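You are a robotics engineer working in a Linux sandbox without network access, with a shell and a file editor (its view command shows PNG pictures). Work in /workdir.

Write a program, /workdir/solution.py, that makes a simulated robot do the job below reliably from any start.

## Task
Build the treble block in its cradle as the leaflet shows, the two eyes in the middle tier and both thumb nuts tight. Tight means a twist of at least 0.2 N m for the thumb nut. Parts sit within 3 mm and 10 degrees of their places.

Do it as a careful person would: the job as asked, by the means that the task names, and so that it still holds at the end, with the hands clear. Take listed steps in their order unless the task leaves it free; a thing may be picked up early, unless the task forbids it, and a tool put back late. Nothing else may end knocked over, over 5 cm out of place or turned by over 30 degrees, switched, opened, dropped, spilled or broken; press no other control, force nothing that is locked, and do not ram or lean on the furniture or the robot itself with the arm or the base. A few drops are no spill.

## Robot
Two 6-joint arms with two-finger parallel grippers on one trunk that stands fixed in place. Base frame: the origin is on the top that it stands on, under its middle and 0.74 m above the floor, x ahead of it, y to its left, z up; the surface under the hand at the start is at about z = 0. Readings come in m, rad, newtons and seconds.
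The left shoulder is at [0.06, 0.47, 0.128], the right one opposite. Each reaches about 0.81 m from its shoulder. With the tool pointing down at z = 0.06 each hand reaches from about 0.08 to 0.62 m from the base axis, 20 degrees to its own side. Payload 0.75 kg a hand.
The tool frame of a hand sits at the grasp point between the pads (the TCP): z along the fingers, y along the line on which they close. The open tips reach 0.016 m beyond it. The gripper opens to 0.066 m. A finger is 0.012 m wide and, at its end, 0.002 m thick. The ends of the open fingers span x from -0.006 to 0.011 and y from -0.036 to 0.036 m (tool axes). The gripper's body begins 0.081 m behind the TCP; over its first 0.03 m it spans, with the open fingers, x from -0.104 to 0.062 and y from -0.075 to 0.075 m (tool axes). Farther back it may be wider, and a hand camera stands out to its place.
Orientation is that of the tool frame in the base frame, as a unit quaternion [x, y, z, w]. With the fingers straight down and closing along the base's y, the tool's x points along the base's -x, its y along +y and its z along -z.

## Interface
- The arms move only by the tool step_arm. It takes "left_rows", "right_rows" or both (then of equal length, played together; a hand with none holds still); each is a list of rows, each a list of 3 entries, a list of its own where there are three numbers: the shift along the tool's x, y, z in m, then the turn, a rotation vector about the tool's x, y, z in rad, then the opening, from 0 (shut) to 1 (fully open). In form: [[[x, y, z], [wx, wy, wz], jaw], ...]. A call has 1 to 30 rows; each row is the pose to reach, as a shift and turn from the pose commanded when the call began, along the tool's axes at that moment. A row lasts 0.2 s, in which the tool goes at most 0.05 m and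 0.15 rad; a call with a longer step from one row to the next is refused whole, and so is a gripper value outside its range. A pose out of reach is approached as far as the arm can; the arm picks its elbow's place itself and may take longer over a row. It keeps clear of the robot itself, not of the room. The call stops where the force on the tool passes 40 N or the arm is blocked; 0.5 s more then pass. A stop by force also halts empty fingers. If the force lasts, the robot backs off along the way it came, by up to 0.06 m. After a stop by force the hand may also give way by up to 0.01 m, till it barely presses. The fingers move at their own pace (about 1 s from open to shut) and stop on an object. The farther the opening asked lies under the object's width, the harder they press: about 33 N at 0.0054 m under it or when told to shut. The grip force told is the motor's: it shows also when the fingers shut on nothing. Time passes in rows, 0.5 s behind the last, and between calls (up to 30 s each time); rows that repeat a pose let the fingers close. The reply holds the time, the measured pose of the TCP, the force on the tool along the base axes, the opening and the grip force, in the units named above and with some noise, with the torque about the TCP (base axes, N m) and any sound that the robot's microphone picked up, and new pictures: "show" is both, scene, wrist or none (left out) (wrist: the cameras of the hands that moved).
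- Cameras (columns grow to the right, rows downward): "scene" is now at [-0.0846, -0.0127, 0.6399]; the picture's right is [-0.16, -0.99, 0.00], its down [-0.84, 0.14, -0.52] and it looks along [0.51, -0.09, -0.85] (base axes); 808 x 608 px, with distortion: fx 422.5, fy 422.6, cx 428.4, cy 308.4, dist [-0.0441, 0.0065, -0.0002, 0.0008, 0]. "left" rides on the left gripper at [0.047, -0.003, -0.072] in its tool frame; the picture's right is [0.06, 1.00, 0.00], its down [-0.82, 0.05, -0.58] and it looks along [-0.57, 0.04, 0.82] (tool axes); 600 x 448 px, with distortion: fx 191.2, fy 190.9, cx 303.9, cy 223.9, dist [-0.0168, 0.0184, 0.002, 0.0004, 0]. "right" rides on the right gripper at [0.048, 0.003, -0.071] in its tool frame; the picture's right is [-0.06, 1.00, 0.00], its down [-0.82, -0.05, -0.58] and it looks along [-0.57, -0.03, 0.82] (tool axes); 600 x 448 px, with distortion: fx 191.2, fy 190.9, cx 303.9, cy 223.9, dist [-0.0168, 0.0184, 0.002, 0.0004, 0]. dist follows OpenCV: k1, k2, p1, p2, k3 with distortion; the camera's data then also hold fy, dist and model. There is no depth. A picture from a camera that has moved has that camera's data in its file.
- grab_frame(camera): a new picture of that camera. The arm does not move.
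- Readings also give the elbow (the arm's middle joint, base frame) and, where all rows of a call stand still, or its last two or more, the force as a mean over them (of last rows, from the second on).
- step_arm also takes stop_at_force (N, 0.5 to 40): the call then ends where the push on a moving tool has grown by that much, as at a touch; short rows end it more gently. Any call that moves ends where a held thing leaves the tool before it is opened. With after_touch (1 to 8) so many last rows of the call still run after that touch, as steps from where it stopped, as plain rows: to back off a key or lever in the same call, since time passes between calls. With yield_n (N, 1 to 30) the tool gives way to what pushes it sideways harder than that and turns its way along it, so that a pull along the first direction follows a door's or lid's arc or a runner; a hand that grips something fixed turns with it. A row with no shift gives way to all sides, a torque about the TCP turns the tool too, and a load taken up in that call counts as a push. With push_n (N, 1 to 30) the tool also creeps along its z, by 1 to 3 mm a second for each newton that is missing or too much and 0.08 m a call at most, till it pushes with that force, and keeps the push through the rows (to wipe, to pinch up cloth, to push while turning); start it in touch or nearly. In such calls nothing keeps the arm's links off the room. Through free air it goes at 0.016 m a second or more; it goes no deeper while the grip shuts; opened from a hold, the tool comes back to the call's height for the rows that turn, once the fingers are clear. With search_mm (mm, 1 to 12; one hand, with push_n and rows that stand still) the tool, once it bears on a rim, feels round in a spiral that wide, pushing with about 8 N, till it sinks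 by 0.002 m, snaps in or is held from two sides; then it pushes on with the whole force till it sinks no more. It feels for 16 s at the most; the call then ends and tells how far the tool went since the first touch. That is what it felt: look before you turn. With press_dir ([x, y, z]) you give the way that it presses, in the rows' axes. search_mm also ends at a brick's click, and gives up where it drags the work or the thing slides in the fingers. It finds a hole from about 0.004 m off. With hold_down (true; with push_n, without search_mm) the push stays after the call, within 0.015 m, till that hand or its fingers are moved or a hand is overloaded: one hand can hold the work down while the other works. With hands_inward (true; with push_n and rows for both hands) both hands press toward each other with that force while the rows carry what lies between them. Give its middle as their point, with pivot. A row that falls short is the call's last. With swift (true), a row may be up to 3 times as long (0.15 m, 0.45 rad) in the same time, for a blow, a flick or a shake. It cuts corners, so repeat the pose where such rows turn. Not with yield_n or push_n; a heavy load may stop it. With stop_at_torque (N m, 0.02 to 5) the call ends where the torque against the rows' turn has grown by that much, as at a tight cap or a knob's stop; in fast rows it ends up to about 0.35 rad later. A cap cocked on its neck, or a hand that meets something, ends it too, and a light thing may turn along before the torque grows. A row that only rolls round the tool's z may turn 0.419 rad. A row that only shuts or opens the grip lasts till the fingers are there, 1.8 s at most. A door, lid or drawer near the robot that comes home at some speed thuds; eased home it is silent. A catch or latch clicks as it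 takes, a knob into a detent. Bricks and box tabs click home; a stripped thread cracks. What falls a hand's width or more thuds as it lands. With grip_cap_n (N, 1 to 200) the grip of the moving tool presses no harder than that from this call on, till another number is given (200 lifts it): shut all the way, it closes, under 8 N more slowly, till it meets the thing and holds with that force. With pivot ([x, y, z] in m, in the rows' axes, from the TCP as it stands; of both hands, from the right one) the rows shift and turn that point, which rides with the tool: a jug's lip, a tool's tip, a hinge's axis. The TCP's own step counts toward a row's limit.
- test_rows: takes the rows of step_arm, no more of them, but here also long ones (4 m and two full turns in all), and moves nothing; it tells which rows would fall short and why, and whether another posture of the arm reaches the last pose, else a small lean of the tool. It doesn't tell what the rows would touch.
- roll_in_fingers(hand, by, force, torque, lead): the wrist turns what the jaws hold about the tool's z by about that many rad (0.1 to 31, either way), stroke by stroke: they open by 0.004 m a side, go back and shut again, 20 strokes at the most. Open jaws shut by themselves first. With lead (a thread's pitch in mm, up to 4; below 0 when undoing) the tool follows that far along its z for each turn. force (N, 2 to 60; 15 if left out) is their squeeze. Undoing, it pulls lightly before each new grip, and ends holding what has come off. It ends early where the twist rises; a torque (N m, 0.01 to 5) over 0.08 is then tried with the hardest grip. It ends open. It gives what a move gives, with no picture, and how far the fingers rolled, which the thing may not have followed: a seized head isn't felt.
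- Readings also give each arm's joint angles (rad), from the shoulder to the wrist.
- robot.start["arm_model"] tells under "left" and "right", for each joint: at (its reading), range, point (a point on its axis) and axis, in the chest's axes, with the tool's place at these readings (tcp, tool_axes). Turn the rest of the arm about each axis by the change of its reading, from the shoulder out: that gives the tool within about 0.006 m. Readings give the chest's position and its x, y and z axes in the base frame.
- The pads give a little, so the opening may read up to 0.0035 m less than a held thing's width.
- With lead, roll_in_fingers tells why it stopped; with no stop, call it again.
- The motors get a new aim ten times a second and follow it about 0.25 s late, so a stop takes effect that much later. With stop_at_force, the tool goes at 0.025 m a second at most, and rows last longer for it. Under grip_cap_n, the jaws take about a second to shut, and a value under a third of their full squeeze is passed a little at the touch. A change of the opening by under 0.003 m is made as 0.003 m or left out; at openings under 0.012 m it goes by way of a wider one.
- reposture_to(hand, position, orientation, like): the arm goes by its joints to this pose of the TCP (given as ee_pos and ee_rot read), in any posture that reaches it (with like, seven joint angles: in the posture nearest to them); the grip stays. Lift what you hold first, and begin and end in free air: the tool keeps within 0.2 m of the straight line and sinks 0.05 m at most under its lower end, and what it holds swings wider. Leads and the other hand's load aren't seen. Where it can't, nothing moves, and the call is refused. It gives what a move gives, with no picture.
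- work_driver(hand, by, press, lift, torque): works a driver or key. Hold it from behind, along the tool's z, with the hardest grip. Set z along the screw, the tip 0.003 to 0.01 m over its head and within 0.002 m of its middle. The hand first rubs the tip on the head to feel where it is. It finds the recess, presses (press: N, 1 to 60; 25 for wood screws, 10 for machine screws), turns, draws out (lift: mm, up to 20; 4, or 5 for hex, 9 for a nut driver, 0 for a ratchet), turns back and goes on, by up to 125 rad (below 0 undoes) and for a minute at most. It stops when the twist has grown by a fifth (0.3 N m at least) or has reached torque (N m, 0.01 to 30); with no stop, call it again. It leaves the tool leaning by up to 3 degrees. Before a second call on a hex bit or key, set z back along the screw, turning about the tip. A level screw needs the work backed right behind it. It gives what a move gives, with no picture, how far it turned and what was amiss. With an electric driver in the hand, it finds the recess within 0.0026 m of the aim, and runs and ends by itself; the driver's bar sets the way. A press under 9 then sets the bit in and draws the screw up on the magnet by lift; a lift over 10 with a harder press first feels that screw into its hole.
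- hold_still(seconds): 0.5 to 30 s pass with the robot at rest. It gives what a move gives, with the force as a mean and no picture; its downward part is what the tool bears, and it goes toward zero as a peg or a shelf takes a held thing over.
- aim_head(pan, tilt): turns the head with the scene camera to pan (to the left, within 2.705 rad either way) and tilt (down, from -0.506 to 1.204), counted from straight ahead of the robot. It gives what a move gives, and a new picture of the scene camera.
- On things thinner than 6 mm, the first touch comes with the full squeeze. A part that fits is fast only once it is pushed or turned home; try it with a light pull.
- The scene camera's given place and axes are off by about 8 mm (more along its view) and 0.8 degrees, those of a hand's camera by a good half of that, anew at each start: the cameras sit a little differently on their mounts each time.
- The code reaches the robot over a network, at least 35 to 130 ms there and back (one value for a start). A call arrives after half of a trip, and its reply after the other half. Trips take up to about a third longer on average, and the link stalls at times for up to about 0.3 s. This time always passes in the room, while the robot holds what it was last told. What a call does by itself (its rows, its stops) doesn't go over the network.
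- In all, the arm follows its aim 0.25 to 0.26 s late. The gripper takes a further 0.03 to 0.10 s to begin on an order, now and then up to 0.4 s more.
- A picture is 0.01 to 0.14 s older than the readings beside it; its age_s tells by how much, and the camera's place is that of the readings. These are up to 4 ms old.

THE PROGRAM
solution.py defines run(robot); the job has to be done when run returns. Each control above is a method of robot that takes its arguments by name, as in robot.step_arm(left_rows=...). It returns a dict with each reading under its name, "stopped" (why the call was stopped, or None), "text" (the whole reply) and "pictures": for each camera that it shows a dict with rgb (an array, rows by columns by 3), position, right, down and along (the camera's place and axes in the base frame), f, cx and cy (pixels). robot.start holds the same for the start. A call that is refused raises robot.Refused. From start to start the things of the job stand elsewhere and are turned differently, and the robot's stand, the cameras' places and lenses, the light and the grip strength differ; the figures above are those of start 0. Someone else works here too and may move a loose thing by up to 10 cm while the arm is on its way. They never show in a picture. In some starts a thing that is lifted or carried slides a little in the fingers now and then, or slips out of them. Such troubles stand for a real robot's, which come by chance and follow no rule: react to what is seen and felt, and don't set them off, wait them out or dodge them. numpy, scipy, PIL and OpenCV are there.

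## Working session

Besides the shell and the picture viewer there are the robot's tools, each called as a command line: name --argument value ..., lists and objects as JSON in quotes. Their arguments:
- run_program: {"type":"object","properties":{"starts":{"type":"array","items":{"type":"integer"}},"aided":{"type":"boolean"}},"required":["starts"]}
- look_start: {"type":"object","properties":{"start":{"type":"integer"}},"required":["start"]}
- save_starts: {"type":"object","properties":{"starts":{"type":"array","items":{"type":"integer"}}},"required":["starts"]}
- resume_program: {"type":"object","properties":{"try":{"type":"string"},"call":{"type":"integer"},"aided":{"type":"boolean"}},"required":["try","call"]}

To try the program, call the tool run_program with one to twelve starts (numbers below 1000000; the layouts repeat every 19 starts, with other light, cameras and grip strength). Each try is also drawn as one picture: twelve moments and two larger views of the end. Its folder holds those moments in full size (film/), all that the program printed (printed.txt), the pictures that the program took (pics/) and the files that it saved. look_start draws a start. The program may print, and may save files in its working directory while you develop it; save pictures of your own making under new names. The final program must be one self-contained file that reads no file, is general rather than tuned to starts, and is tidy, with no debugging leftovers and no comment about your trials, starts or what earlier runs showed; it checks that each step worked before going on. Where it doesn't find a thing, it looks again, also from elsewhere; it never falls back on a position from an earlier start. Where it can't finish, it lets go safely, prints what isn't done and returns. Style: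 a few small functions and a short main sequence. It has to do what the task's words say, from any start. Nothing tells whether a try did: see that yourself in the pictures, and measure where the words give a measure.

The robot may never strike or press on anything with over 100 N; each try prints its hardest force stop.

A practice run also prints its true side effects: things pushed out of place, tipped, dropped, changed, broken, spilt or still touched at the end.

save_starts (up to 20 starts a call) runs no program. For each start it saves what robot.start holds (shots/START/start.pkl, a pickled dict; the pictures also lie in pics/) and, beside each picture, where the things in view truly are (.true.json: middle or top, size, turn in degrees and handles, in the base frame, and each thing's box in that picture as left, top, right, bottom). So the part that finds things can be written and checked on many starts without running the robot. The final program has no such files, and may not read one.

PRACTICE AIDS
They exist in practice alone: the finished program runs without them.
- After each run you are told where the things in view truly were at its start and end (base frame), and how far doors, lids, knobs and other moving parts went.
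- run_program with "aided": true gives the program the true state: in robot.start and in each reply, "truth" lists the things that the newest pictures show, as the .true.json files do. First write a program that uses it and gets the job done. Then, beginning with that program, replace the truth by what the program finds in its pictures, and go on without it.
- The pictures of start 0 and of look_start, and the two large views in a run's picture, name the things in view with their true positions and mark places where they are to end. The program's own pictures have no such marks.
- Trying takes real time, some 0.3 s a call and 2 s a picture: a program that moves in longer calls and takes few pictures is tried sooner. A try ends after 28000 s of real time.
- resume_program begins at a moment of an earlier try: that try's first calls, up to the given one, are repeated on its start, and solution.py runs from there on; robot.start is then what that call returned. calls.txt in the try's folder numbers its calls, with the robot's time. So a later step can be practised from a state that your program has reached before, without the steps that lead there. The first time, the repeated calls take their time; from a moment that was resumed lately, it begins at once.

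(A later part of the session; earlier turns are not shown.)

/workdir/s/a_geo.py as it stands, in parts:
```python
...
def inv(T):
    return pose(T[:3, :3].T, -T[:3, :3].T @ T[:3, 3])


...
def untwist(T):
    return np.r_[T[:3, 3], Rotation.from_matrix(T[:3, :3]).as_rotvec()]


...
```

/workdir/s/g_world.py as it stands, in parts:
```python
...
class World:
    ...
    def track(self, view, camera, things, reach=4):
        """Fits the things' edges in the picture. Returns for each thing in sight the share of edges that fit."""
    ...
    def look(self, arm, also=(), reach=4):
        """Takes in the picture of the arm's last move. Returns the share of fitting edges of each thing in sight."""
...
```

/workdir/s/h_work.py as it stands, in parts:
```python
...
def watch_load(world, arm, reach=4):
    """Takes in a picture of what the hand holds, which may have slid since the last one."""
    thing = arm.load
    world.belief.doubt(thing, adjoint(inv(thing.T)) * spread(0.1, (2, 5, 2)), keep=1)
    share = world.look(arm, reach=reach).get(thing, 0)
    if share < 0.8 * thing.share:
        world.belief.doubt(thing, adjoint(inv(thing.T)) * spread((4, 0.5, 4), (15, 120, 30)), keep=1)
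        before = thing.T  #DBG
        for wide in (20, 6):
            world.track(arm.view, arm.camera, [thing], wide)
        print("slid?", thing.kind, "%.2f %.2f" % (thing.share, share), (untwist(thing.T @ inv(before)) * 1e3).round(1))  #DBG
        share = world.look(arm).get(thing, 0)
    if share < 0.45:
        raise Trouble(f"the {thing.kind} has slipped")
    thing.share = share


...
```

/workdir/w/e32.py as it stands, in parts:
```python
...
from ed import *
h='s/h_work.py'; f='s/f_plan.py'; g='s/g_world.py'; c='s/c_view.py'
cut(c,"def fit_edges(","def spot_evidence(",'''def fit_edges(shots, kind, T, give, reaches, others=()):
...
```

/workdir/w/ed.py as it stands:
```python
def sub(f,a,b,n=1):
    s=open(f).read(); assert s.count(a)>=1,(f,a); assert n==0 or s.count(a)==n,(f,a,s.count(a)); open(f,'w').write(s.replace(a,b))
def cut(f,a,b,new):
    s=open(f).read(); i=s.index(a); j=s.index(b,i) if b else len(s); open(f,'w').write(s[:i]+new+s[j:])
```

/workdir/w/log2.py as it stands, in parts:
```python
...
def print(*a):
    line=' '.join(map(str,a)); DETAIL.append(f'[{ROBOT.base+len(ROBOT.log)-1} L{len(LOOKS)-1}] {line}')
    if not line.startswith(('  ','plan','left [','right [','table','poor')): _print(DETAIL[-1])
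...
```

```bash
cd /workdir && cat s/a_geo.py s/b_shapes.py s/d_belief.py
```

```text
"""Builds the treble block in its cradle with two soft, roughly calibrated arms.

The head camera finds the parts. A sweep of the hand cameras then calibrates the arms, and every later
picture refines the arm, the parts and the grip in one filter. Lengths are in m; the shapes are in mm.
"""
import itertools

import cv2
import numpy as np
from scipy.spatial.transform import Rotation

MM = 1e-3
UP = np.array([0, 0, 1.0])
SIDES = {"left": 1, "right": -1}


class Failure(Exception):
    """The job cannot be finished."""


class Trouble(Failure):
    """A step has not worked, but may be tried again."""


class Stopped(Trouble):
    """The robot has cut a move short."""


# ---------------------------------------------------------------- poses

def pose(R=np.eye(3), p=(0, 0, 0)):
    T = np.eye(4)
    T[:3, :3], T[:3, 3] = R, p
    return T


def turn(axis, angle):
    i, j = (axis + 1) % 3, (axis + 2) % 3
    R = np.eye(3)
    R[i, i] = R[j, j] = np.cos(angle)
    R[j, i] = np.sin(angle)
    R[i, j] = -R[j, i]
    return R


def flat(x=0, y=0, yaw=0, z=0):
    return pose(turn(2, yaw), (x, y, z))


def shifted(T, by):
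    return pose(T[:3, :3], T[:3, 3] + by)


def inv(T):
    return pose(T[:3, :3].T, -T[:3, :3].T @ T[:3, 3])


def apply(T, points):
    return points @ T[:3, :3].T + T[:3, 3]


def twist(x):
    return pose(Rotation.from_rotvec(x[3:]).as_matrix(), x[:3])


def untwist(T):
    return np.r_[T[:3, 3], Rotation.from_matrix(T[:3, :3]).as_rotvec()]


def adjoint(T):
    R = T[:3, :3]
    return np.block([[R, np.cross(T[:3, 3], R.T).T], [np.zeros((3, 3)), R]])


def yaw_of(T):
    return np.arctan2(T[1, 0], T[0, 0])


def tilt_of(T):
    return np.arccos(np.clip(T[2, 2], -1, 1))


def upright(T, z=0):
    return flat(T[0, 3], T[1, 3], yaw_of(T), z)


def spread(shift, angle):
    """Standard deviations of a pose from mm and mrad, each one number or three."""
    return np.r_[np.broadcast_to(shift, 3), np.broadcast_to(angle, 3)] * 1e-3


def gap(A, B):
    return np.hypot(*(A[:2, 3] - B[:2, 3]))


# ---------------------------------------------------------------- arm kinematics

UPPER_ARM, FOREARM, HAND = np.array([0.05955, 0, 0.3]), 0.3, 0.1997
LOWEST = np.array([-2.9, -1.7, 0.34, -2.9, 0.25, -2.95])
HIGHEST = np.array([2.9, 1.15, 2.9, 2.9, 2.14, 2.95])
FLANGE = turn(1, np.pi / 2)
DOWN = np.diag([-1.0, 1, -1])


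def shoulder(side):
    return np.array([0.06, 0.47 * SIDES[side], 0.128])


def chain(q, side):
    """The tool's pose, and the axis of each joint with a point on it."""
    R0 = turn(2, q[0])
    R1 = R0 @ turn(1, q[1])
    R2 = R1 @ turn(1, q[2] - np.pi / 2)
    R3 = R2 @ turn(0, q[3])
    R5 = R3 @ turn(1, q[4]) @ turn(0, q[5])
    root = shoulder(side)
    elbow = root + R1 @ UPPER_ARM
    wrist = elbow + R2[:, 0] * FOREARM
    axes = np.array([UP, R0[:, 1], R0[:, 1], R2[:, 0], R3[:, 1], R5[:, 0]])
    return pose(R5 @ FLANGE, wrist + R5[:, 0] * HAND), axes, np.array([root, root, elbow, wrist, wrist, wrist])


def forward(q, side):
    return chain(q, side)[0]


def inverse(T, side):
    """Joint angles for a tool pose, elbow up. Out of reach, the arm comes out fully stretched."""
    wrist = T[:3, 3] - T[:3, 2] * HAND - shoulder(side)
    upper, kink = np.linalg.norm(UPPER_ARM), np.arctan2(UPPER_ARM[0], UPPER_ARM[2])
    bend = np.arccos(np.clip((wrist @ wrist - upper ** 2 - FOREARM ** 2) / (2 * upper * FOREARM), -1, 1))
    q0 = np.arctan2(wrist[1], wrist[0])
    q1 = np.arctan2(np.hypot(*wrist[:2]), wrist[2]) - kink
    q1 -= np.arctan2(FOREARM * np.sin(bend), upper + FOREARM * np.cos(bend))
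    M = (turn(2, q0) @ turn(1, q1 + bend + kink - np.pi / 2)).T @ T[:3, :3] @ FLANGE.T
    return np.array([q0, q1, bend + kink, np.arctan2(M[1, 0], -M[2, 0]),
                     np.arccos(np.clip(M[0, 0], -1, 1)), np.arctan2(M[0, 1], M[0, 2])])


def room_to_limits(q):
    return min((q - LOWEST).min(), (HIGHEST - q).min())


def weight_torques(q, side, borne=0.0):
    """What the arm's own weight asks of each joint, N m, while so many newtons bear the fingertips."""
    T, axes, at = chain(q, side)
    links = ((1, 0.8, 0.25 * at[1] + 0.75 * at[2]), (2, 0.33, 0.65 * at[2] + 0.35 * at[3]),
             (3, 0.41, 0.16 * at[2] + 0.84 * at[3]), (5, 0.715, apply(T, np.array([-0.008, 0, -0.1]))),
             (5, -borne / 9.81, apply(T, np.array([0.002, 0, 0.01]))))
    torques = np.zeros(6)
    for joint, mass, middle in links:
        arm = middle - at[:joint + 1]
        torques[:joint + 1] += 9.81 * mass * (arm[:, 0] * axes[:joint + 1, 1] - arm[:, 1] * axes[:joint + 1, 0])
    return torques


# ---------------------------------------------------------------- shapes

def oval(a, b, power=2.0, x=0, y=0, span=np.pi, n=48):
    angle = np.linspace(-span, span, n, endpoint=span < np.pi)
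    c, s = np.cos(angle), np.sin(angle)
    r = (abs(c) ** power + abs(s) ** power) ** (-1 / power)
    return np.c_[x + a * r * c, y + b * r * s]


def circle(r, x=0, y=0):
    return oval(r, r, 2, x, y)


def box(a, b, x=0):
    return np.array([[x + a, b], [x - a, b], [x - a, -b], [x + a, -b]], float)


def oval_end(a, b, power, cut):
    return oval(a, b, power, span=np.arctan2((1 - (cut / a) ** power) ** (1 / power), cut / a), n=33)


class Prism:
    """An outline with holes, drawn up from z0 to z1, with points and tangents along its rims."""

    def __init__(self, loops, z0, z1, top, side=None, walls=None, foot=True):
        self.loops = [np.array(loop) * MM for loop in loops]
        self.z0, self.z1, self.top, self.side, self.walls = z0 * MM, z1 * MM, top, side, walls
        self.middle = (self.loops[0].min(0) + self.loops[0].max(0)) / 2
        self.radius = np.linalg.norm(self.loops[0] - self.middle, axis=1).max()
        rims = [self.rim(loop, self.z1) for loop in self.loops]
        self.rims = np.vstack(rims + [self.rim(self.loops[0], self.z0 + 0.7 * MM)] * foot)
        self.corner = self.middle - self.radius - 0.3 * MM
        solid = np.zeros((int(2 * self.radius / 1e-4) + 8,) * 2, np.uint8)
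        cv2.fillPoly(solid, [np.round((loop - self.corner) / 1e-4).astype(np.int32) for loop in self.loops], 1)
        self.solid = cv2.erode(solid, np.ones((5, 5))) > 0

    @staticmethod
    def rim(loop, z):
        step = np.roll(loop, -1, 0) - loop
        length = np.linalg.norm(step, axis=1)
        run = np.r_[0, np.cumsum(length)]
        n = int(run[-1] / (1.5 * MM))
        at = (np.arange(n) + 0.5) * run[-1] / n
        i = np.searchsorted(run, at) - 1
        along = step[i] / length[i, None]
        return np.c_[loop[i] + (at - run[i])[:, None] * along, np.full(n, z), along, np.zeros(n)]

    def outline(self, scale=1.0):
        """The outer loop at the top, then at the foot."""
        loop = self.middle + (self.loops[0] - self.middle) * scale
        return np.vstack([np.c_[loop, np.full(len(loop), z)] for z in (self.z1, self.z0)])

    def edges(self, eye):
        """Rows of point and tangent, with the upright edges as they show from the eye."""
        if not self.walls:
            return self.rims
        corners = self.loops[0]
        if self.walls == "round":
            d = eye[:2] - self.middle
            angle = np.arctan2(d[1], d[0]) + np.array([1, -1]) * np.arccos(min(1, self.radius / np.hypot(*d)))
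            corners = self.middle + self.radius * np.c_[np.cos(angle), np.sin(angle)]
        z = np.arange(self.z0 + MM, self.z1, 1.5 * MM)
        lines = np.c_[np.repeat(corners, len(z), 0), np.tile(z, len(corners)), np.tile(UP, (len(z) * len(corners), 1))]
        return np.vstack([self.rims, lines])

    def hides(self, points, eye):
        """Whether the prism lies between each point and the eye."""
        ray, off = eye - points + 1e-9, points[:, :2] - self.middle
        through = (np.array([[self.z0 + 1e-4], [self.z1 - 1e-4]]) - points[:, 2]) / ray[:, 2]
        square = (ray[:, :2] ** 2).sum(1)
        nearest = -(off * ray[:, :2]).sum(1) / square
        half = np.sqrt(np.maximum(nearest ** 2 - ((off ** 2).sum(1) - self.radius ** 2) / square, 0))
        enter = np.maximum(np.maximum(through.min(0), nearest - half), 0)
        leave = np.minimum(np.minimum(through.max(0), nearest + half), 1)
        hidden = leave > enter
        t = enter[hidden, None] + (leave - enter)[hidden, None] * np.linspace(0.04, 0.96, 9)
        cell = (points[hidden, None, :2] + t[..., None] * ray[hidden, None, :2] - self.corner) / 1e-4 + 0.5
        hidden[hidden] = self.solid[cell[..., 1].astype(int), cell[..., 0].astype(int)].any(1)
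        return hidden


BOLT = 46
BOARD, CHEEK_TOP, POST_TOP, STUD_TOP = 12 * MM, 12 * MM, 96 * MM, 109 * MM


def make_shapes():
    plate = oval(63, 29, 2.78, n=96)
    holes = [box(5, 5, BOLT), box(5, 5, -BOLT), circle(6.5)]
    spacer = [oval_end(63, 29, 2.78, 35) - [BOLT, 0], box(5, 5)]
    jaw = np.vstack([oval_end(63.8, 29.8, 2.78, 30), [[30, 36], [80, 36], [80, -36], [30, -36]]])

    def eye(inner, outer):
        x = outer + 14.4
        return [Prism([circle(outer, x), circle(inner, x)], 3.8, 12.6, "steel"),
                Prism([circle(outer - 2, x), circle(inner + 2, x)], 12.6, 14.7, "steel", foot=False),
                Prism(spacer, 0, 16.3, "steel", "mirror")]

    return {
        "cradle": [Prism([box(90, 55)], 0, 11.5, "board", "board")]
        + [Prism([jaw * s], 12, 18, "blue") for s in (1, -1)]
        + [Prism([circle(3.7, x, y)], 12, 12.3, None, foot=False) for x in (75.1, -75.1) for y in (44.1, -44.1)],
        "bolted cheek": [Prism([plate], 0, 11.1, "oak", "oak"), Prism([circle(6)], 12, 94.4, "post", "post", "round")]
        + [Prism([box(4.5, 4.5, x)], 12, 94, "post", "post", "flat") for x in (BOLT, -BOLT)]
        + [Prism([circle(3, x)], 94, 106.8, None, None, "round", False) for x in (BOLT, -BOLT)],
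        "partition": [Prism([plate] + holes, 0, 9.3, "oak", "oak")],
        "strapped cheek": [Prism([plate], 0, 9.9, "oak", "oak"),
                           Prism([oval(55.5, 10.6, 7.5, n=96)] + holes, 10, 13.9, "steel", foot=False)],
        "wooden spacer": [Prism(spacer, 0, 16.3, "red", "red")],
        "small eye": eye(6.5, 14), "large eye": eye(13, 21),
        "bush": [Prism([circle(9.7), circle(6.8)], 0, 16, "brass", "brass", "round")],
        "sheave": [Prism([circle(25.85), circle(10.75)], 0, 15.5, "dark", "dark")],
        "nut": [Prism([circle(12.4), circle(3.6)], 3, 13, "brass", "brass", "round")],
    }


SHAPES = make_shapes()
BODIES = {kind: np.vstack([prism.outline(scale) for prism in prisms for scale in (1, 0.7, 0.35)])
          for kind, prisms in SHAPES.items()}
ONE_WAY_UP = ("bolted cheek", "strapped cheek", "nut")
LOOKS_ALIKE = {"cradle": 2, "bolted cheek": 2, "partition": 2, "strapped cheek": 2, "wooden spacer": 1,
               "small eye": 1, "large eye": 1, "bush": 24, "sheave": 24, "nut": 24}  # times in a full turn
FINGER = ((16, -3.5, 8.5, 2), (0, -8, 13, 8), (-20, -14, 19, 17), (-40, -21, 26, 23), (-55, -26, 30, 24),
          (-81, -19, 24, 24))  # sections: z, x from, x to, thickness
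HAND_BOXES = (((-19, -75, -108), (25, 75, -77)), ((24, -10, -90), (65, 10, -67)), ((-50, -22, -140), (25, 22, -85)),
              ((-104, -26, -140), (-50, 26, -92)), ((-30, -30, -230), (30, 30, -140)))


def hand_cloud():
    """Points on the fingers when shut, the way each moves as they open, and points on the rest of the hand."""
    sections, fingers, body = np.array(FINGER[::-1], float), [], []
    for z in np.r_[16:-20:-3, -20:-82:-5]:
        x0, x1, thick = (np.interp(z, sections[:, 0], sections[:, k]) for k in (1, 2, 3))
        ring = box((x1 - x0) / 2, thick / 2, (x0 + x1) / 2) + [0, thick / 2]
        for a, b in zip(ring, np.roll(ring, 1, 0)):
            fingers += [[*p, z] for p in np.linspace(a, b, int(np.hypot(*(b - a)) / 5) + 1, endpoint=False)]
    for (low, high), step in zip(HAND_BOXES, (5, 5, 8, 8, 15)):
        grid = np.stack(np.meshgrid(*[np.linspace(a, b, (b - a) // step + 2) for a, b in zip(low, high)]), -1)
        body.append(grid[(np.isclose(grid, low) | np.isclose(grid, high)).any(-1)])
    fingers, body = np.array(fingers), np.vstack(body)
    points = np.vstack([fingers, fingers * [1, -1, 1], body]) * MM
    return points, np.outer(np.repeat([0.5, -0.5, 0], [len(fingers), len(fingers), len(body)]), [0, 1, 0])


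HAND_POINTS, HAND_SPREAD = hand_cloud()


# ---------------------------------------------------------------- what is known, and how well

LYING = spread((15, 15, 0.05), (0.3, 0.3, 200))


class Belief:
    """A Kalman filter over poses and joint errors, six numbers to each unknown."""

    def __init__(self):
        self.unknowns, self.P = [], np.zeros((0, 0))

    def slot(self, unknown):
        k = 6 * self.unknowns.index(unknown)
        return slice(k, k + 6)

    def doubt(self, unknown, sigma, keep=0.0):
        """Adds doubt about an unknown; keep is the share that stays of what was known."""
        if unknown not in self.unknowns:
            self.unknowns.append(unknown)
            self.P = np.pad(self.P, (0, 6))
        k = self.slot(unknown)
        self.P[k] *= keep
        self.P[:, k] *= keep
        self.P[k, k] += np.diag(sigma ** 2) if sigma.ndim == 1 else sigma @ sigma.T

    def slopes(self, links, thing):
        """How the thing moves before the camera, in its own frame, as each unknown changes."""
        J = np.zeros((6, len(self.P)))
        back = inv(thing.place())
        for unknown, frame, gear in links:
            J[:, self.slot(unknown)] -= adjoint(back @ frame) @ gear
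        for unknown, frame, gear in thing.links():
            J[:, self.slot(unknown)] += adjoint(back @ frame) @ gear
        return J

    def attach(self, thing, arm):
        """From now on the thing's pose counts from this arm's tool."""
        F = np.eye(len(self.P))
        F[self.slot(thing)] = self.slopes(arm.links(), thing)
        self.P = F @ self.P @ F.T
        thing.T, thing.holder, arm.load = inv(arm.tool()) @ thing.T, arm, thing

    def update(self, camera, evidence, rounds):
        """Takes in evidence(round), a list of (thing, H, g), anew in each round as the unknowns move."""
        moved = np.zeros(len(self.P))
        floor = np.diag(spread(0.1, 2) ** 2)
        for step in rounds:
            H, g, links = np.zeros_like(self.P), np.zeros(len(self.P)), camera.links()
            for thing, H1, g1 in evidence(step):
                J = self.slopes(links, thing)
                capped = J.T @ np.linalg.inv(np.eye(6) + H1 @ floor)
                H, g = H + capped @ H1 @ J, g + capped @ g1
            blend = np.eye(len(H)) + self.P @ H
            change = np.linalg.solve(blend, self.P @ g - moved)
            moved += change
            for unknown, part in zip(self.unknowns, change.reshape(-1, 6)):
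                unknown.change(part)
        self.P = np.linalg.solve(blend, self.P)
        self.P = (self.P + self.P.T) / 2


class Error:
    """Six numbers by which a model is off."""

    def __init__(self, sigma):
        self.sigma, self.value = sigma, np.zeros(6)

    def change(self, by):
        self.value = self.value + by


class Thing:
    """A part. Its pose T counts from the base, or from the tool while an arm holds it."""

    def __init__(self, kind, T):
        self.kind, self.T, self.holder, self.built, self.share = kind, T, None, False, 1.0

    def change(self, by):
        self.T = self.T @ twist(by * [1, 1, 1, 1, 1, LOOKS_ALIKE[self.kind] < 3])

    def place(self):
        return self.holder.tool() @ self.T if self.holder else self.T

    def links(self):
        return (self.holder.links() if self.holder else []) + [(self, self.place(), np.eye(6))]


class Camera:
    """A camera on an arm, or on the head, with the error of its mount."""

    def __init__(self, name, arm=None):
        self.name, self.arm, self.mount = name, arm, None
        self.error = Error(spread(6, 10) if arm is None else spread(4, 6))

    def place(self):
        return (self.arm.tool() if self.arm else np.eye(4)) @ self.mount @ twist(self.error.value)

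    def links(self):
        return (self.arm.links() if self.arm else []) + [(self.error, self.place(), np.eye(6))]

    def view(self, reply):
        view = View(reply["pictures"][self.name])
        if self.arm is None:
            self.mount = view.told
        elif self.mount is None:
            self.mount = inv(forward(self.arm.q, self.name)) @ view.told
        return view
```

```bash
cd /workdir && grep -h -B3 -A3 "slipped" runs/03[5-7]*/detail.txt | head -80; ./mk from 037_start130 16; ls runs | tail -8
```

```text
[313 L117]   pick [ 0.1 -0.5 -0.3] share 0.84
[314 L117]   width 18.7 of 19.4 22.1
[315 L118] slid? bush 0.84 0.67 [ -0.2   0.    1.1  -0.  -20.3   0.1]
[315 L119] Trying again, as the bush has slipped
[320 L120] examine bush [ 0.619 -0.305  0.008] 2
[323 L122] fit bush 1.33 (array([ 0.619, -0.305,  0.   ]), 'tilt 0')
[323 L122] plan bush 2.1 right direct w 19 lean -15 drop 0 take 1.5 put 0.4 [ 0.62 -0.3 ]
--
[38 L1]   pick [ 0.1 -0.1  0.2] share 0.87
[39 L1]   width 11.2 of 12.0 24.8
[42 L3] slid? bolted cheek 0.84 0.00 [-0.5 -0.   0.9 -0.3 -0.1  0. ]
[42 L4] Trying again, as the bolted cheek has slipped
[48 L5] examine bolted cheek [0.541 0.113 0.008] 1
[49 L6] fit bolted cheek 1.36 (array([0.538, 0.114, 0.   ]), 'tilt 0')
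[49 L6] plan bolted cheek 4.7 left direct w 12 lean -35 drop 0 take 2.1 put 0.7 [0.54 0.11]
--
[52 L8]   pick [-1.2  0.4 -2.4] share 0.74
[53 L8]   width 11.2 of 12.0 24.7
[56 L10] slid? bolted cheek 0.85 0.00 [-0.2 -0.1  0.4 -0.4 -0.2  0.2]
[56 L11] Trying again, as the bolted cheek has slipped
[62 L12] examine bolted cheek [0.579 0.111 0.008] 1
[64 L13] fit bolted cheek 1.13 (array([0.551, 0.104, 0.   ]), 'tilt 0')
[64 L13] plan bolted cheek 3.2 left direct w 12 lean -35 drop 0 take 0.7 put 0.7 [0.55 0.1 ]
037_start130 call 379
035_start114
035_start119
036_start129
036_start133
037_start115
037_start128
037_start130
037_start132
```

```bash
cd /workdir && python3 - <<'E'
import sys; sys.path.insert(0,'w')
from ed import *
sub('s/h_work.py','''        before = thing.T  #DBG
        for wide in (20, 6):
            world.track(arm.view, arm.camera, [thing], wide)
        print("slid?", thing.kind, "%.2f %.2f" % (thing.share, share), (untwist(thing.T @ inv(before)) * 1e3).round(1))  #DBG
        share = world.look(arm).get(thing, 0)
''','''        before = share, thing.T
        for wide in (20, 6):
            world.track(arm.view, arm.camera, [thing], wide)
        print("slid?", thing.kind, "%.2f %.2f" % (thing.share, share), (untwist(thing.T @ inv(before[1])) * 1e3).round(1))  #DBG
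        share, thing.T = max(before, (world.look(arm).get(thing, 0), thing.T), key=lambda fit: fit[0])
''')
E
./mk from 037_start130 16
```

```text
037_start130 call 379
```

resume_program --try "037_start130" --call 379

```text
start 130: the program ran to its end; ended at 1731 s after 197 calls; force stops 0; side effects: none; picture: runs/038_start130/film.png
truly, at the start (base frame, m): bolted cheek middle [0.426, 0.165, 0.054], turned 21.0 degrees; wooden spacer middle [0.277, -0.022, 0.009], turned -178.0 degrees; wooden spacer middle [0.37, 0.266, 0.009], turned 25.0 degrees; sheave bush middle [0.172, -0.353, 0.008], turned 26.0 degrees; block sheave middle [0.111, -0.256, 0.008], turned -141.0 degrees; block partition middle [0.425, -0.301, 0.005], turned -87.0 degrees; large eye spacer middle [0.553, 0.353, 0.009], turned -52.0 degrees; small eye spacer middle [0.113, 0.226, 0.009], turned 101.0 degrees; sheave bush middle [0.362, -0.231, 0.008], turned 166.0 degrees; block sheave middle [0.232, -0.21, 0.008], turned 90.0 degrees; block partition middle [0.543, -0.257, 0.005], turned -85.0 degrees; wooden spacer middle [0.476, 0.006, 0.009], turned -79.0 degrees; wooden spacer middle [0.224, 0.259, 0.009], turned -95.0 degrees; sheave bush middle [0.622, -0.304, 0.008], turned 75.0 degrees; block sheave middle [0.272, -0.316, 0.008], turned -135.0 degrees; strapped cheek middle [0.221, -0.113, 0.007], turned 165.0 degrees
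truly, at the end (base frame, m): bolted cheek middle [0.39, -0.071, 0.066], turned -91.0 degrees; wooden spacer middle [0.39, -0.119, 0.032], turned -90.0 degrees; wooden spacer middle [0.391, -0.022, 0.086], turned 88.0 degrees; block sheave middle [0.39, -0.071, 0.086], turned 93.0 degrees; block partition middle [0.391, -0.071, 0.046], turned -91.0 degrees; large eye spacer middle [0.389, -0.139, 0.059], turned -92.0 degrees; small eye spacer middle [0.391, -0.009, 0.059], turned 89.0 degrees; sheave bush middle [0.391, -0.071, 0.059], turned 62.0 degrees; block sheave middle [0.39, -0.07, 0.032], turned 89.0 degrees; block partition middle [0.39, -0.071, 0.073], turned -91.0 degrees; wooden spacer middle [0.389, -0.12, 0.086], turned -91.0 degrees; wooden spacer middle [0.391, -0.021, 0.032], turned 90.0 degrees; block sheave middle [0.391, -0.071, 0.059], turned 148.0 degrees; strapped cheek middle [0.39, -0.071, 0.102], turned -91.0 degrees; thumb nut middle [0.391, -0.025, 0.115], turned -47.0 degrees; thumb nut middle [0.39, -0.117, 0.115], turned 25.0 degrees
[478 L16] tight after 11 4.8 [0.23 0.2  0.18 0.3 ] 22.0
[570 L39] tight after 9 4.7 [0.26 0.33] 21.7
[572 L39] The block is built and both nuts are tight.
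real 988 cpu 7
```

```bash
cd /workdir && cat runs/038_start130/detail.txt | cut -c1-170 | head -150
```

```text
[379 L-1]   STEP 16 nut
[379 L-1] plan nut 17.5 right direct w 25 lean -0 drop 0 take 1.2 put 16.3 [ 0.36 -0.18]
[381 L0]   pick [0.4 0.6 1.6] share 0.72
[382 L1]   pick [0.1 0.4 0.5] share 0.60
[383 L1]   width 24.8 of 25.2 22.3
[387 L4]   line 11 [ 0.1 -1.8 -4.4 -5.3  8.3  0. ] 0.66
[388 L5]   line 11 [ 0.1  0.   0.8 -0.8 -2.3  7.1] 0.64
[389 L5]   lower 0 [ -0.3  -0.1   0.9 -10.6  16.9   2.1] [ -9.7 -11.5   0.1]
[391 L5]   stroke 0 False q 2.69 lag 7 w 24.1 [-11.8, -15.4, 0.4] [0.27, -0.04, 0.05]
[394 L6]   above [ 0.6 -2.4 14.5] share 0.69 z 114.8
[395 L6]   regrip [-0.2 -0.4 -0.1]
[397 L6]   stroke 1 False q 2.70 lag 3 w 24.5 [-8.8, -11.1, 0.1] [0.1, -0.11, 0.06]
[400 L7]   above [-1.  -2.5 19.9] share 0.75 z 114.3
[401 L7]   regrip [-0.5  0.5  0.7]
[403 L7]   stroke 2 False q 2.69 lag 5 w 24.8 [-16.8, -21.5, -0.8] [0.25, -0.39, 0.04]
[406 L8]   above [-0.2 -2.  16.8] share 0.67 z 114.0
[407 L8]   regrip [0.4 0.3 0.5]
[409 L8]   stroke 3 False q 2.70 lag 3 w 24.8 [6.7, 9.1, 10.0] [-0.32, 0.01, 0.04]
[412 L9]   above [-1.1 -2.2 13.9] share 0.73 z 113.2
[413 L9]   regrip [-0.3 -0.3 -0.3]
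[415 L9]   stroke 4 False q 2.69 lag 7 w 24.1 [0.7, 2.0, 7.4] [-0.35, 0.12, 0.04]
[418 L10]   above [-0.4 -1.9 18.8] share 0.67 z 112.9
[419 L10]   regrip [ 0.1 -0.1 -2. ]
[421 L10]   stroke 5 False q 2.69 lag 7 w 24.1 [0.9, 1.6, 4.5] [0.1, 0.0, 0.06]
[424 L11]   above [-0.4 -1.8 19.9] share 0.55 z 112.7
[425 L11]   regrip [ 0.3 -0.2  0.8]
[427 L11]   stroke 6 False q 2.69 lag 10 w 25.2 [10.4, 15.4, 13.2] [-0.33, 0.1, 0.05]
[430 L12]   above [-1.1 -2.3 18.4] share 0.65 z 112.4
[431 L12]   regrip [-0.1  0.   1.2]
[433 L12]   STOP stopped in row 12 (right hand): the torque grew by the amount asked; the commanded pose is now the measured one [] [0.42, -0.07, -0.17] 0.0238
[434 L12]   stroke 7 True q 1.06 lag 2 w 23.8 [-11.0, -16.6, -10.7] [0.29, -0.31, 0.0]
[437 L13]   above [-5.3 -1.  15.8] share 0.59 z 111.5
[438 L13]   regrip [-0.3  0.2 -2.5]
[439 L13]   twist 0.23 lag 25 w 24.5 [389.4 -24.9 130.1] 21.9
[440 L13]   twist 0.23 lag 21 w 24.5 [389.7 -24.6 129.7] 22.4
[441 L13]   twist 0.22 lag 17 w 24.8 [389.5 -24.8 129.7] 22.1
[442 L13]   twist 0.25 lag 21 w 24.8 [389.5 -24.7 129.7] 21.9
[443 L13]   twist 0.19 lag 17 w 24.8 [389.5 -24.7 129.7] 22.2
[444 L13]   twist 0.13 lag 15 w 25.2 [389.5 -24.5 129.3] 23.0
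[445 L13]   twist 0.13 lag 15 w 25.2 [390.  -24.4 128.8] 22.3
[445 L13]   stroke 8 True q -2.44 lag 15 w 25.2 [15.6, 21.1, 15.9] [-0.39, 0.23, 0.19]
[448 L14]   above [-2.  -1.9 20.6] share 0.72 z 110.5
[449 L14]   regrip [-0.  -0.  -0.9]
[450 L14]   twist 0.22 lag 18 w 25.2 [389.9 -24.7 130.3] 22.0
[451 L14]   twist 0.21 lag 16 w 25.2 [389.5 -24.9 130.4] 21.9
[452 L14]   twist 0.17 lag 20 w 25.2 [389.  -24.8 130.2] 22.3
[453 L14]   twist 0.15 lag 18 w 25.2 [388.6 -24.8 130.3] 22.4
[454 L14]   twist 0.09 lag 14 w 24.8 [389.1 -24.7 130.2] 22.0
[455 L14]   twist 0.06 lag 11 w 24.8 [389.6 -24.2 129.9] 21.9
[456 L14]   twist 0.05 lag 7 w 24.5 [389.9 -24.1 129.7] 21.9
[456 L14]   stroke 9 True q -2.26 lag 7 w 24.5 [10.7, 15.0, 11.5] [-0.42, 0.17, 0.11]
[459 L15]   above [-0.6 -1.2 17.5] share 0.73 z 110.0
[460 L15]   regrip [-0.2  0.2  1.5]
[461 L15]   twist 0.10 lag 10 w 24.8 [390.2 -24.9 132. ] 22.0
[462 L15]   twist 0.12 lag 13 w 24.8 [390.2 -24.8 131.9] 22.2
[463 L15]   twist 0.01 lag 11 w 24.5 [390.2 -24.8 131.6] 22.1
[464 L15]   twist 0.06 lag 13 w 24.5 [390.2 -24.7 131.5] 22.3
[465 L15]   twist 0.11 lag 11 w 24.1 [390.4 -24.6 131.1] 21.5
[466 L15]   twist 0.16 lag 21 w 24.1 [390.5 -24.6 130.7] 22.0
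[467 L15]   twist 0.26 lag 17 w 24.5 [390.7 -24.5 130.7] 22.3
[467 L15]   stroke 10 True q -2.10 lag 17 w 24.5 [8.0, 9.3, 9.4] [-0.33, 0.35, 0.32]
[470 L16]   above [ 0.1 -1.7 16.7] share 0.65 z 109.4
[471 L16]   regrip [-0.2  0.2 -2. ]
[472 L16]   twist 0.18 lag 16 w 24.1 [390.1 -24.3 128.3] 22.2
[473 L16]   twist 0.23 lag 24 w 24.1 [390.  -24.3 128.3] 22.3
[474 L16]   twist 0.29 lag 26 w 24.5 [390.4 -24.3 128.3] 21.5
[475 L16]   twist 0.32 lag 31 w 24.5 [390.7 -24.4 128.3] 22.0
[476 L16]   twist 0.28 lag 22 w 24.5 [391.  -24.5 128.4] 21.6
[477 L16]   twist 0.23 lag 22 w 24.8 [391.5 -24.9 128.3] 21.7
[478 L16]   twist 0.25 lag 24 w 24.8 [391.9 -25.1 128.3] 22.0
[478 L16]   stroke 11 True q -1.94 lag 24 w 24.8 [-6.0, -8.4, 0.8] [-0.08, 0.17, 0.31]
[478 L16] tight after 11 4.8 [0.23 0.2  0.18 0.3 ] 22.0
[480 L16]   STEP 17 nut
[480 L16] plan nut 3.5 right stopover w 25 lean -15 drop 0 take 0.6 put 0.2 [ 0.5 -0.1]
[483 L17]   pick [ 0.3 -0.   3. ] share 0.77
[484 L18]   pick [0.5 0.9 1.7] share 0.75
[485 L19]   pick [0.9 1.  2.8] share 0.73
[486 L20]   pick [0.5 0.2 1.1] share 0.66
[487 L20]   width 24.1 of 25.2 22.1
[490 L23]   line 4 [ 0.  -0.5  0.3  1.8  1.2  1.4] 0.57
[491 L23]   lower 0 [ 0.2  1.7  0.3  4.9 -0.2  0.3] [2.8 2.6 5.9]
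[493 L24]   put [-0.1  0.5 -1.7 -2.2 -3.4  0. ] share 0.72
[494 L24] plan nut 0.5 right direct w 25 lean -0 drop 0 take 0.2 put 0.2 [ 0.35 -0.26]
[496 L25]   pick [0.8 0.8 0.9] share 0.75
[497 L26]   pick [-0.1  0.4  0.1] share 0.66
[498 L26]   width 24.1 of 25.2 21.9
[501 L29]   line 11 [-0.8 -0.5 -0.  -1.1  1.3  1.3] 0.53
[502 L30]   line 11 [ 0.   0.1 -0.2  3.6 -1.4  2. ] 0.59
[503 L30]   lower 0 [ 0.2  0.2  0.2 20.6 -1.  -1.6] [-0.7  0.   5.4]
[505 L30]   stroke 0 False q 2.70 lag 3 w 24.1 [-2.9, -3.2, 3.4] [0.22, 0.15, 0.03]
[508 L31]   above [-0.8 -2.3  9.9] share 0.65 z 115.1
[509 L31]   regrip [ 0.5 -0.  -0.5]
[511 L31]   stroke 1 False q 2.69 lag 9 w 24.8 [1.1, 1.4, 8.1] [-0.3, 0.18, 0.04]
[514 L32]   above [-0.9 -0.7 10.7] share 0.67 z 114.5
[515 L32]   regrip [-0.5  0.4  0.7]
[517 L32]   stroke 2 False q 2.69 lag 5 w 25.2 [1.8, 2.7, 8.2] [-0.21, 0.26, 0.06]
[520 L33]   above [-0.  -1.5 11.7] share 0.64 z 113.6
[521 L33]   regrip [ 0. -0.  1.]
[523 L33]   stroke 3 False q 2.69 lag 5 w 24.1 [-1.0, 0.6, 9.0] [-0.02, 0.03, 0.03]
[526 L34]   above [-0.8 -2.  12.4] share 0.75 z 112.8
[527 L34]   regrip [-0.2 -0.   0. ]
[529 L34]   stroke 4 False q 2.69 lag 5 w 24.5 [1.3, 2.6, 8.2] [-0.24, 0.25, 0.06]
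[532 L35]   above [-0.8 -1.7 14.1] share 0.67 z 111.8
[533 L35]   regrip [-0.1 -0.2 -0.3]
[535 L35]   stroke 5 False q 2.69 lag 5 w 24.8 [0.7, 0.6, 7.2] [-0.01, 0.02, 0.03]
[538 L36]   above [-0.5 -1.4 13. ] share 0.54 z 110.8
[539 L36]   regrip [-0.1  0.  -1.2]
[541 L36]   stroke 6 False q 2.69 lag 7 w 24.8 [-9.1, -9.4, 0.6] [0.19, -0.41, 0.05]
[544 L37]   above [-0.1 -1.2 13.2] share 0.70 z 109.9
[545 L37]   regrip [ 0.1  0.1 -0.1]
[547 L37]   STOP stopped in row 18 (right hand): the torque grew by the amount asked; the commanded pose is now the measured one [] [-0.04, -0.04, -0.25] 0.0241
[548 L37]   stroke 7 True q 0.58 lag 8 w 24.1 [3.5, 5.1, -0.4] [-0.31, -0.06, 0.09]
[551 L38]   above [-0.3 -1.4 11.9] share 0.70 z 109.6
[552 L38]   regrip [ 0.1 -0.4  0.5]
[553 L38]   twist 0.10 lag 15 w 24.5 [ 388.8 -116.1  130.2] 22.1
[554 L38]   twist 0.04 lag 9 w 24.1 [ 388.7 -116.1  130. ] 22.7
[555 L38]   twist 0.09 lag 16 w 24.1 [ 388.7 -116.1  129.9] 22.0
[556 L38]   twist 0.15 lag 19 w 24.1 [ 388.5 -116.1  129.8] 22.4
[557 L38]   twist 0.20 lag 19 w 24.1 [ 388.5 -115.9  129.6] 21.9
[558 L38]   twist 0.28 lag 23 w 24.1 [ 388.6 -115.9  129.5] 22.0
[559 L38]   twist 0.29 lag 26 w 24.5 [ 388.8 -115.7  129.5] 22.5
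[559 L38]   stroke 8 True q -2.45 lag 26 w 24.5 [2.4, 4.1, 7.7] [-0.31, 0.0, 0.34]
[562 L39]   above [-0.4 -0.9 12.9] share 0.72 z 109.5
[563 L39]   regrip [-0.8 -0.5 -0.9]
[564 L39]   twist 0.19 lag 19 w 24.1 [ 387.8 -116.4  129.6] 22.0
[565 L39]   twist 0.26 lag 24 w 24.1 [ 388.2 -116.   129.1] 21.8
[566 L39]   twist 0.32 lag 31 w 24.1 [ 388.4 -116.2  129.4] 21.8
[567 L39]   twist 0.36 lag 27 w 24.5 [ 388.7 -115.9  129.1] 22.1
[568 L39]   twist 0.31 lag 30 w 24.5 [ 389.  -116.   129.1] 22.2
[569 L39]   twist 0.32 lag 23 w 24.8 [ 389.4 -115.9  129.1] 21.7
[570 L39]   twist 0.26 lag 21 w 24.8 [ 389.5 -116.   129.4] 21.7
[570 L39]   stroke 9 True q -2.27 lag 21 w 24.8 [-2.3, -2.9, 2.2] [0.12, -0.08, 0.32]
[570 L39] tight after 9 4.7 [0.26 0.33] 21.7
[572 L39] The block is built and both nuts are tight.
```

View /workdir/runs/038_start130/film.png

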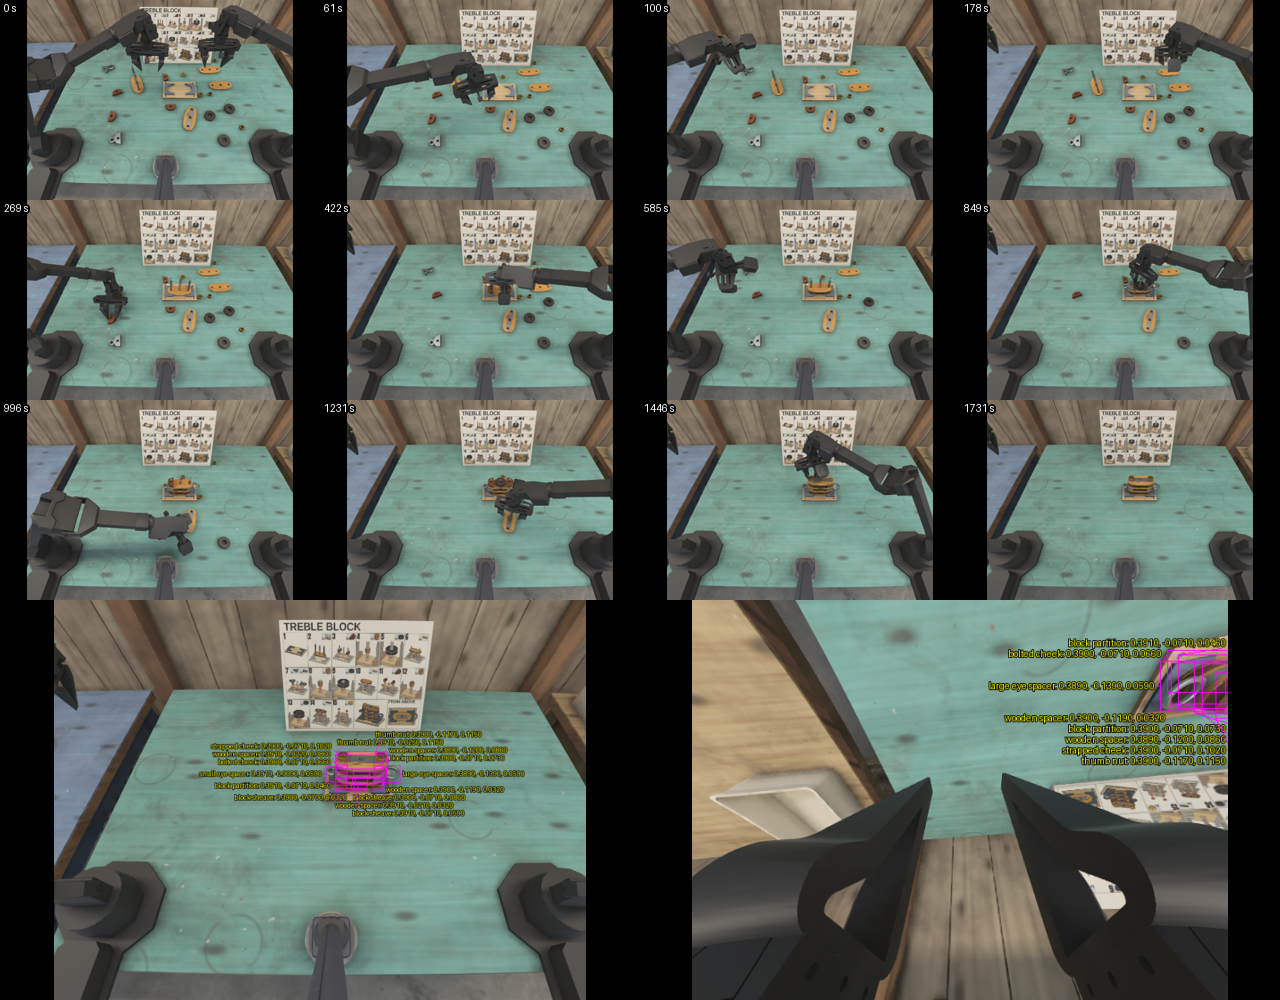

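```bash
cd /workdir && rm -rf /tmp/s_bak7 && cp -r s /tmp/s_bak7 && ./mk
```

```text
(no output)
```

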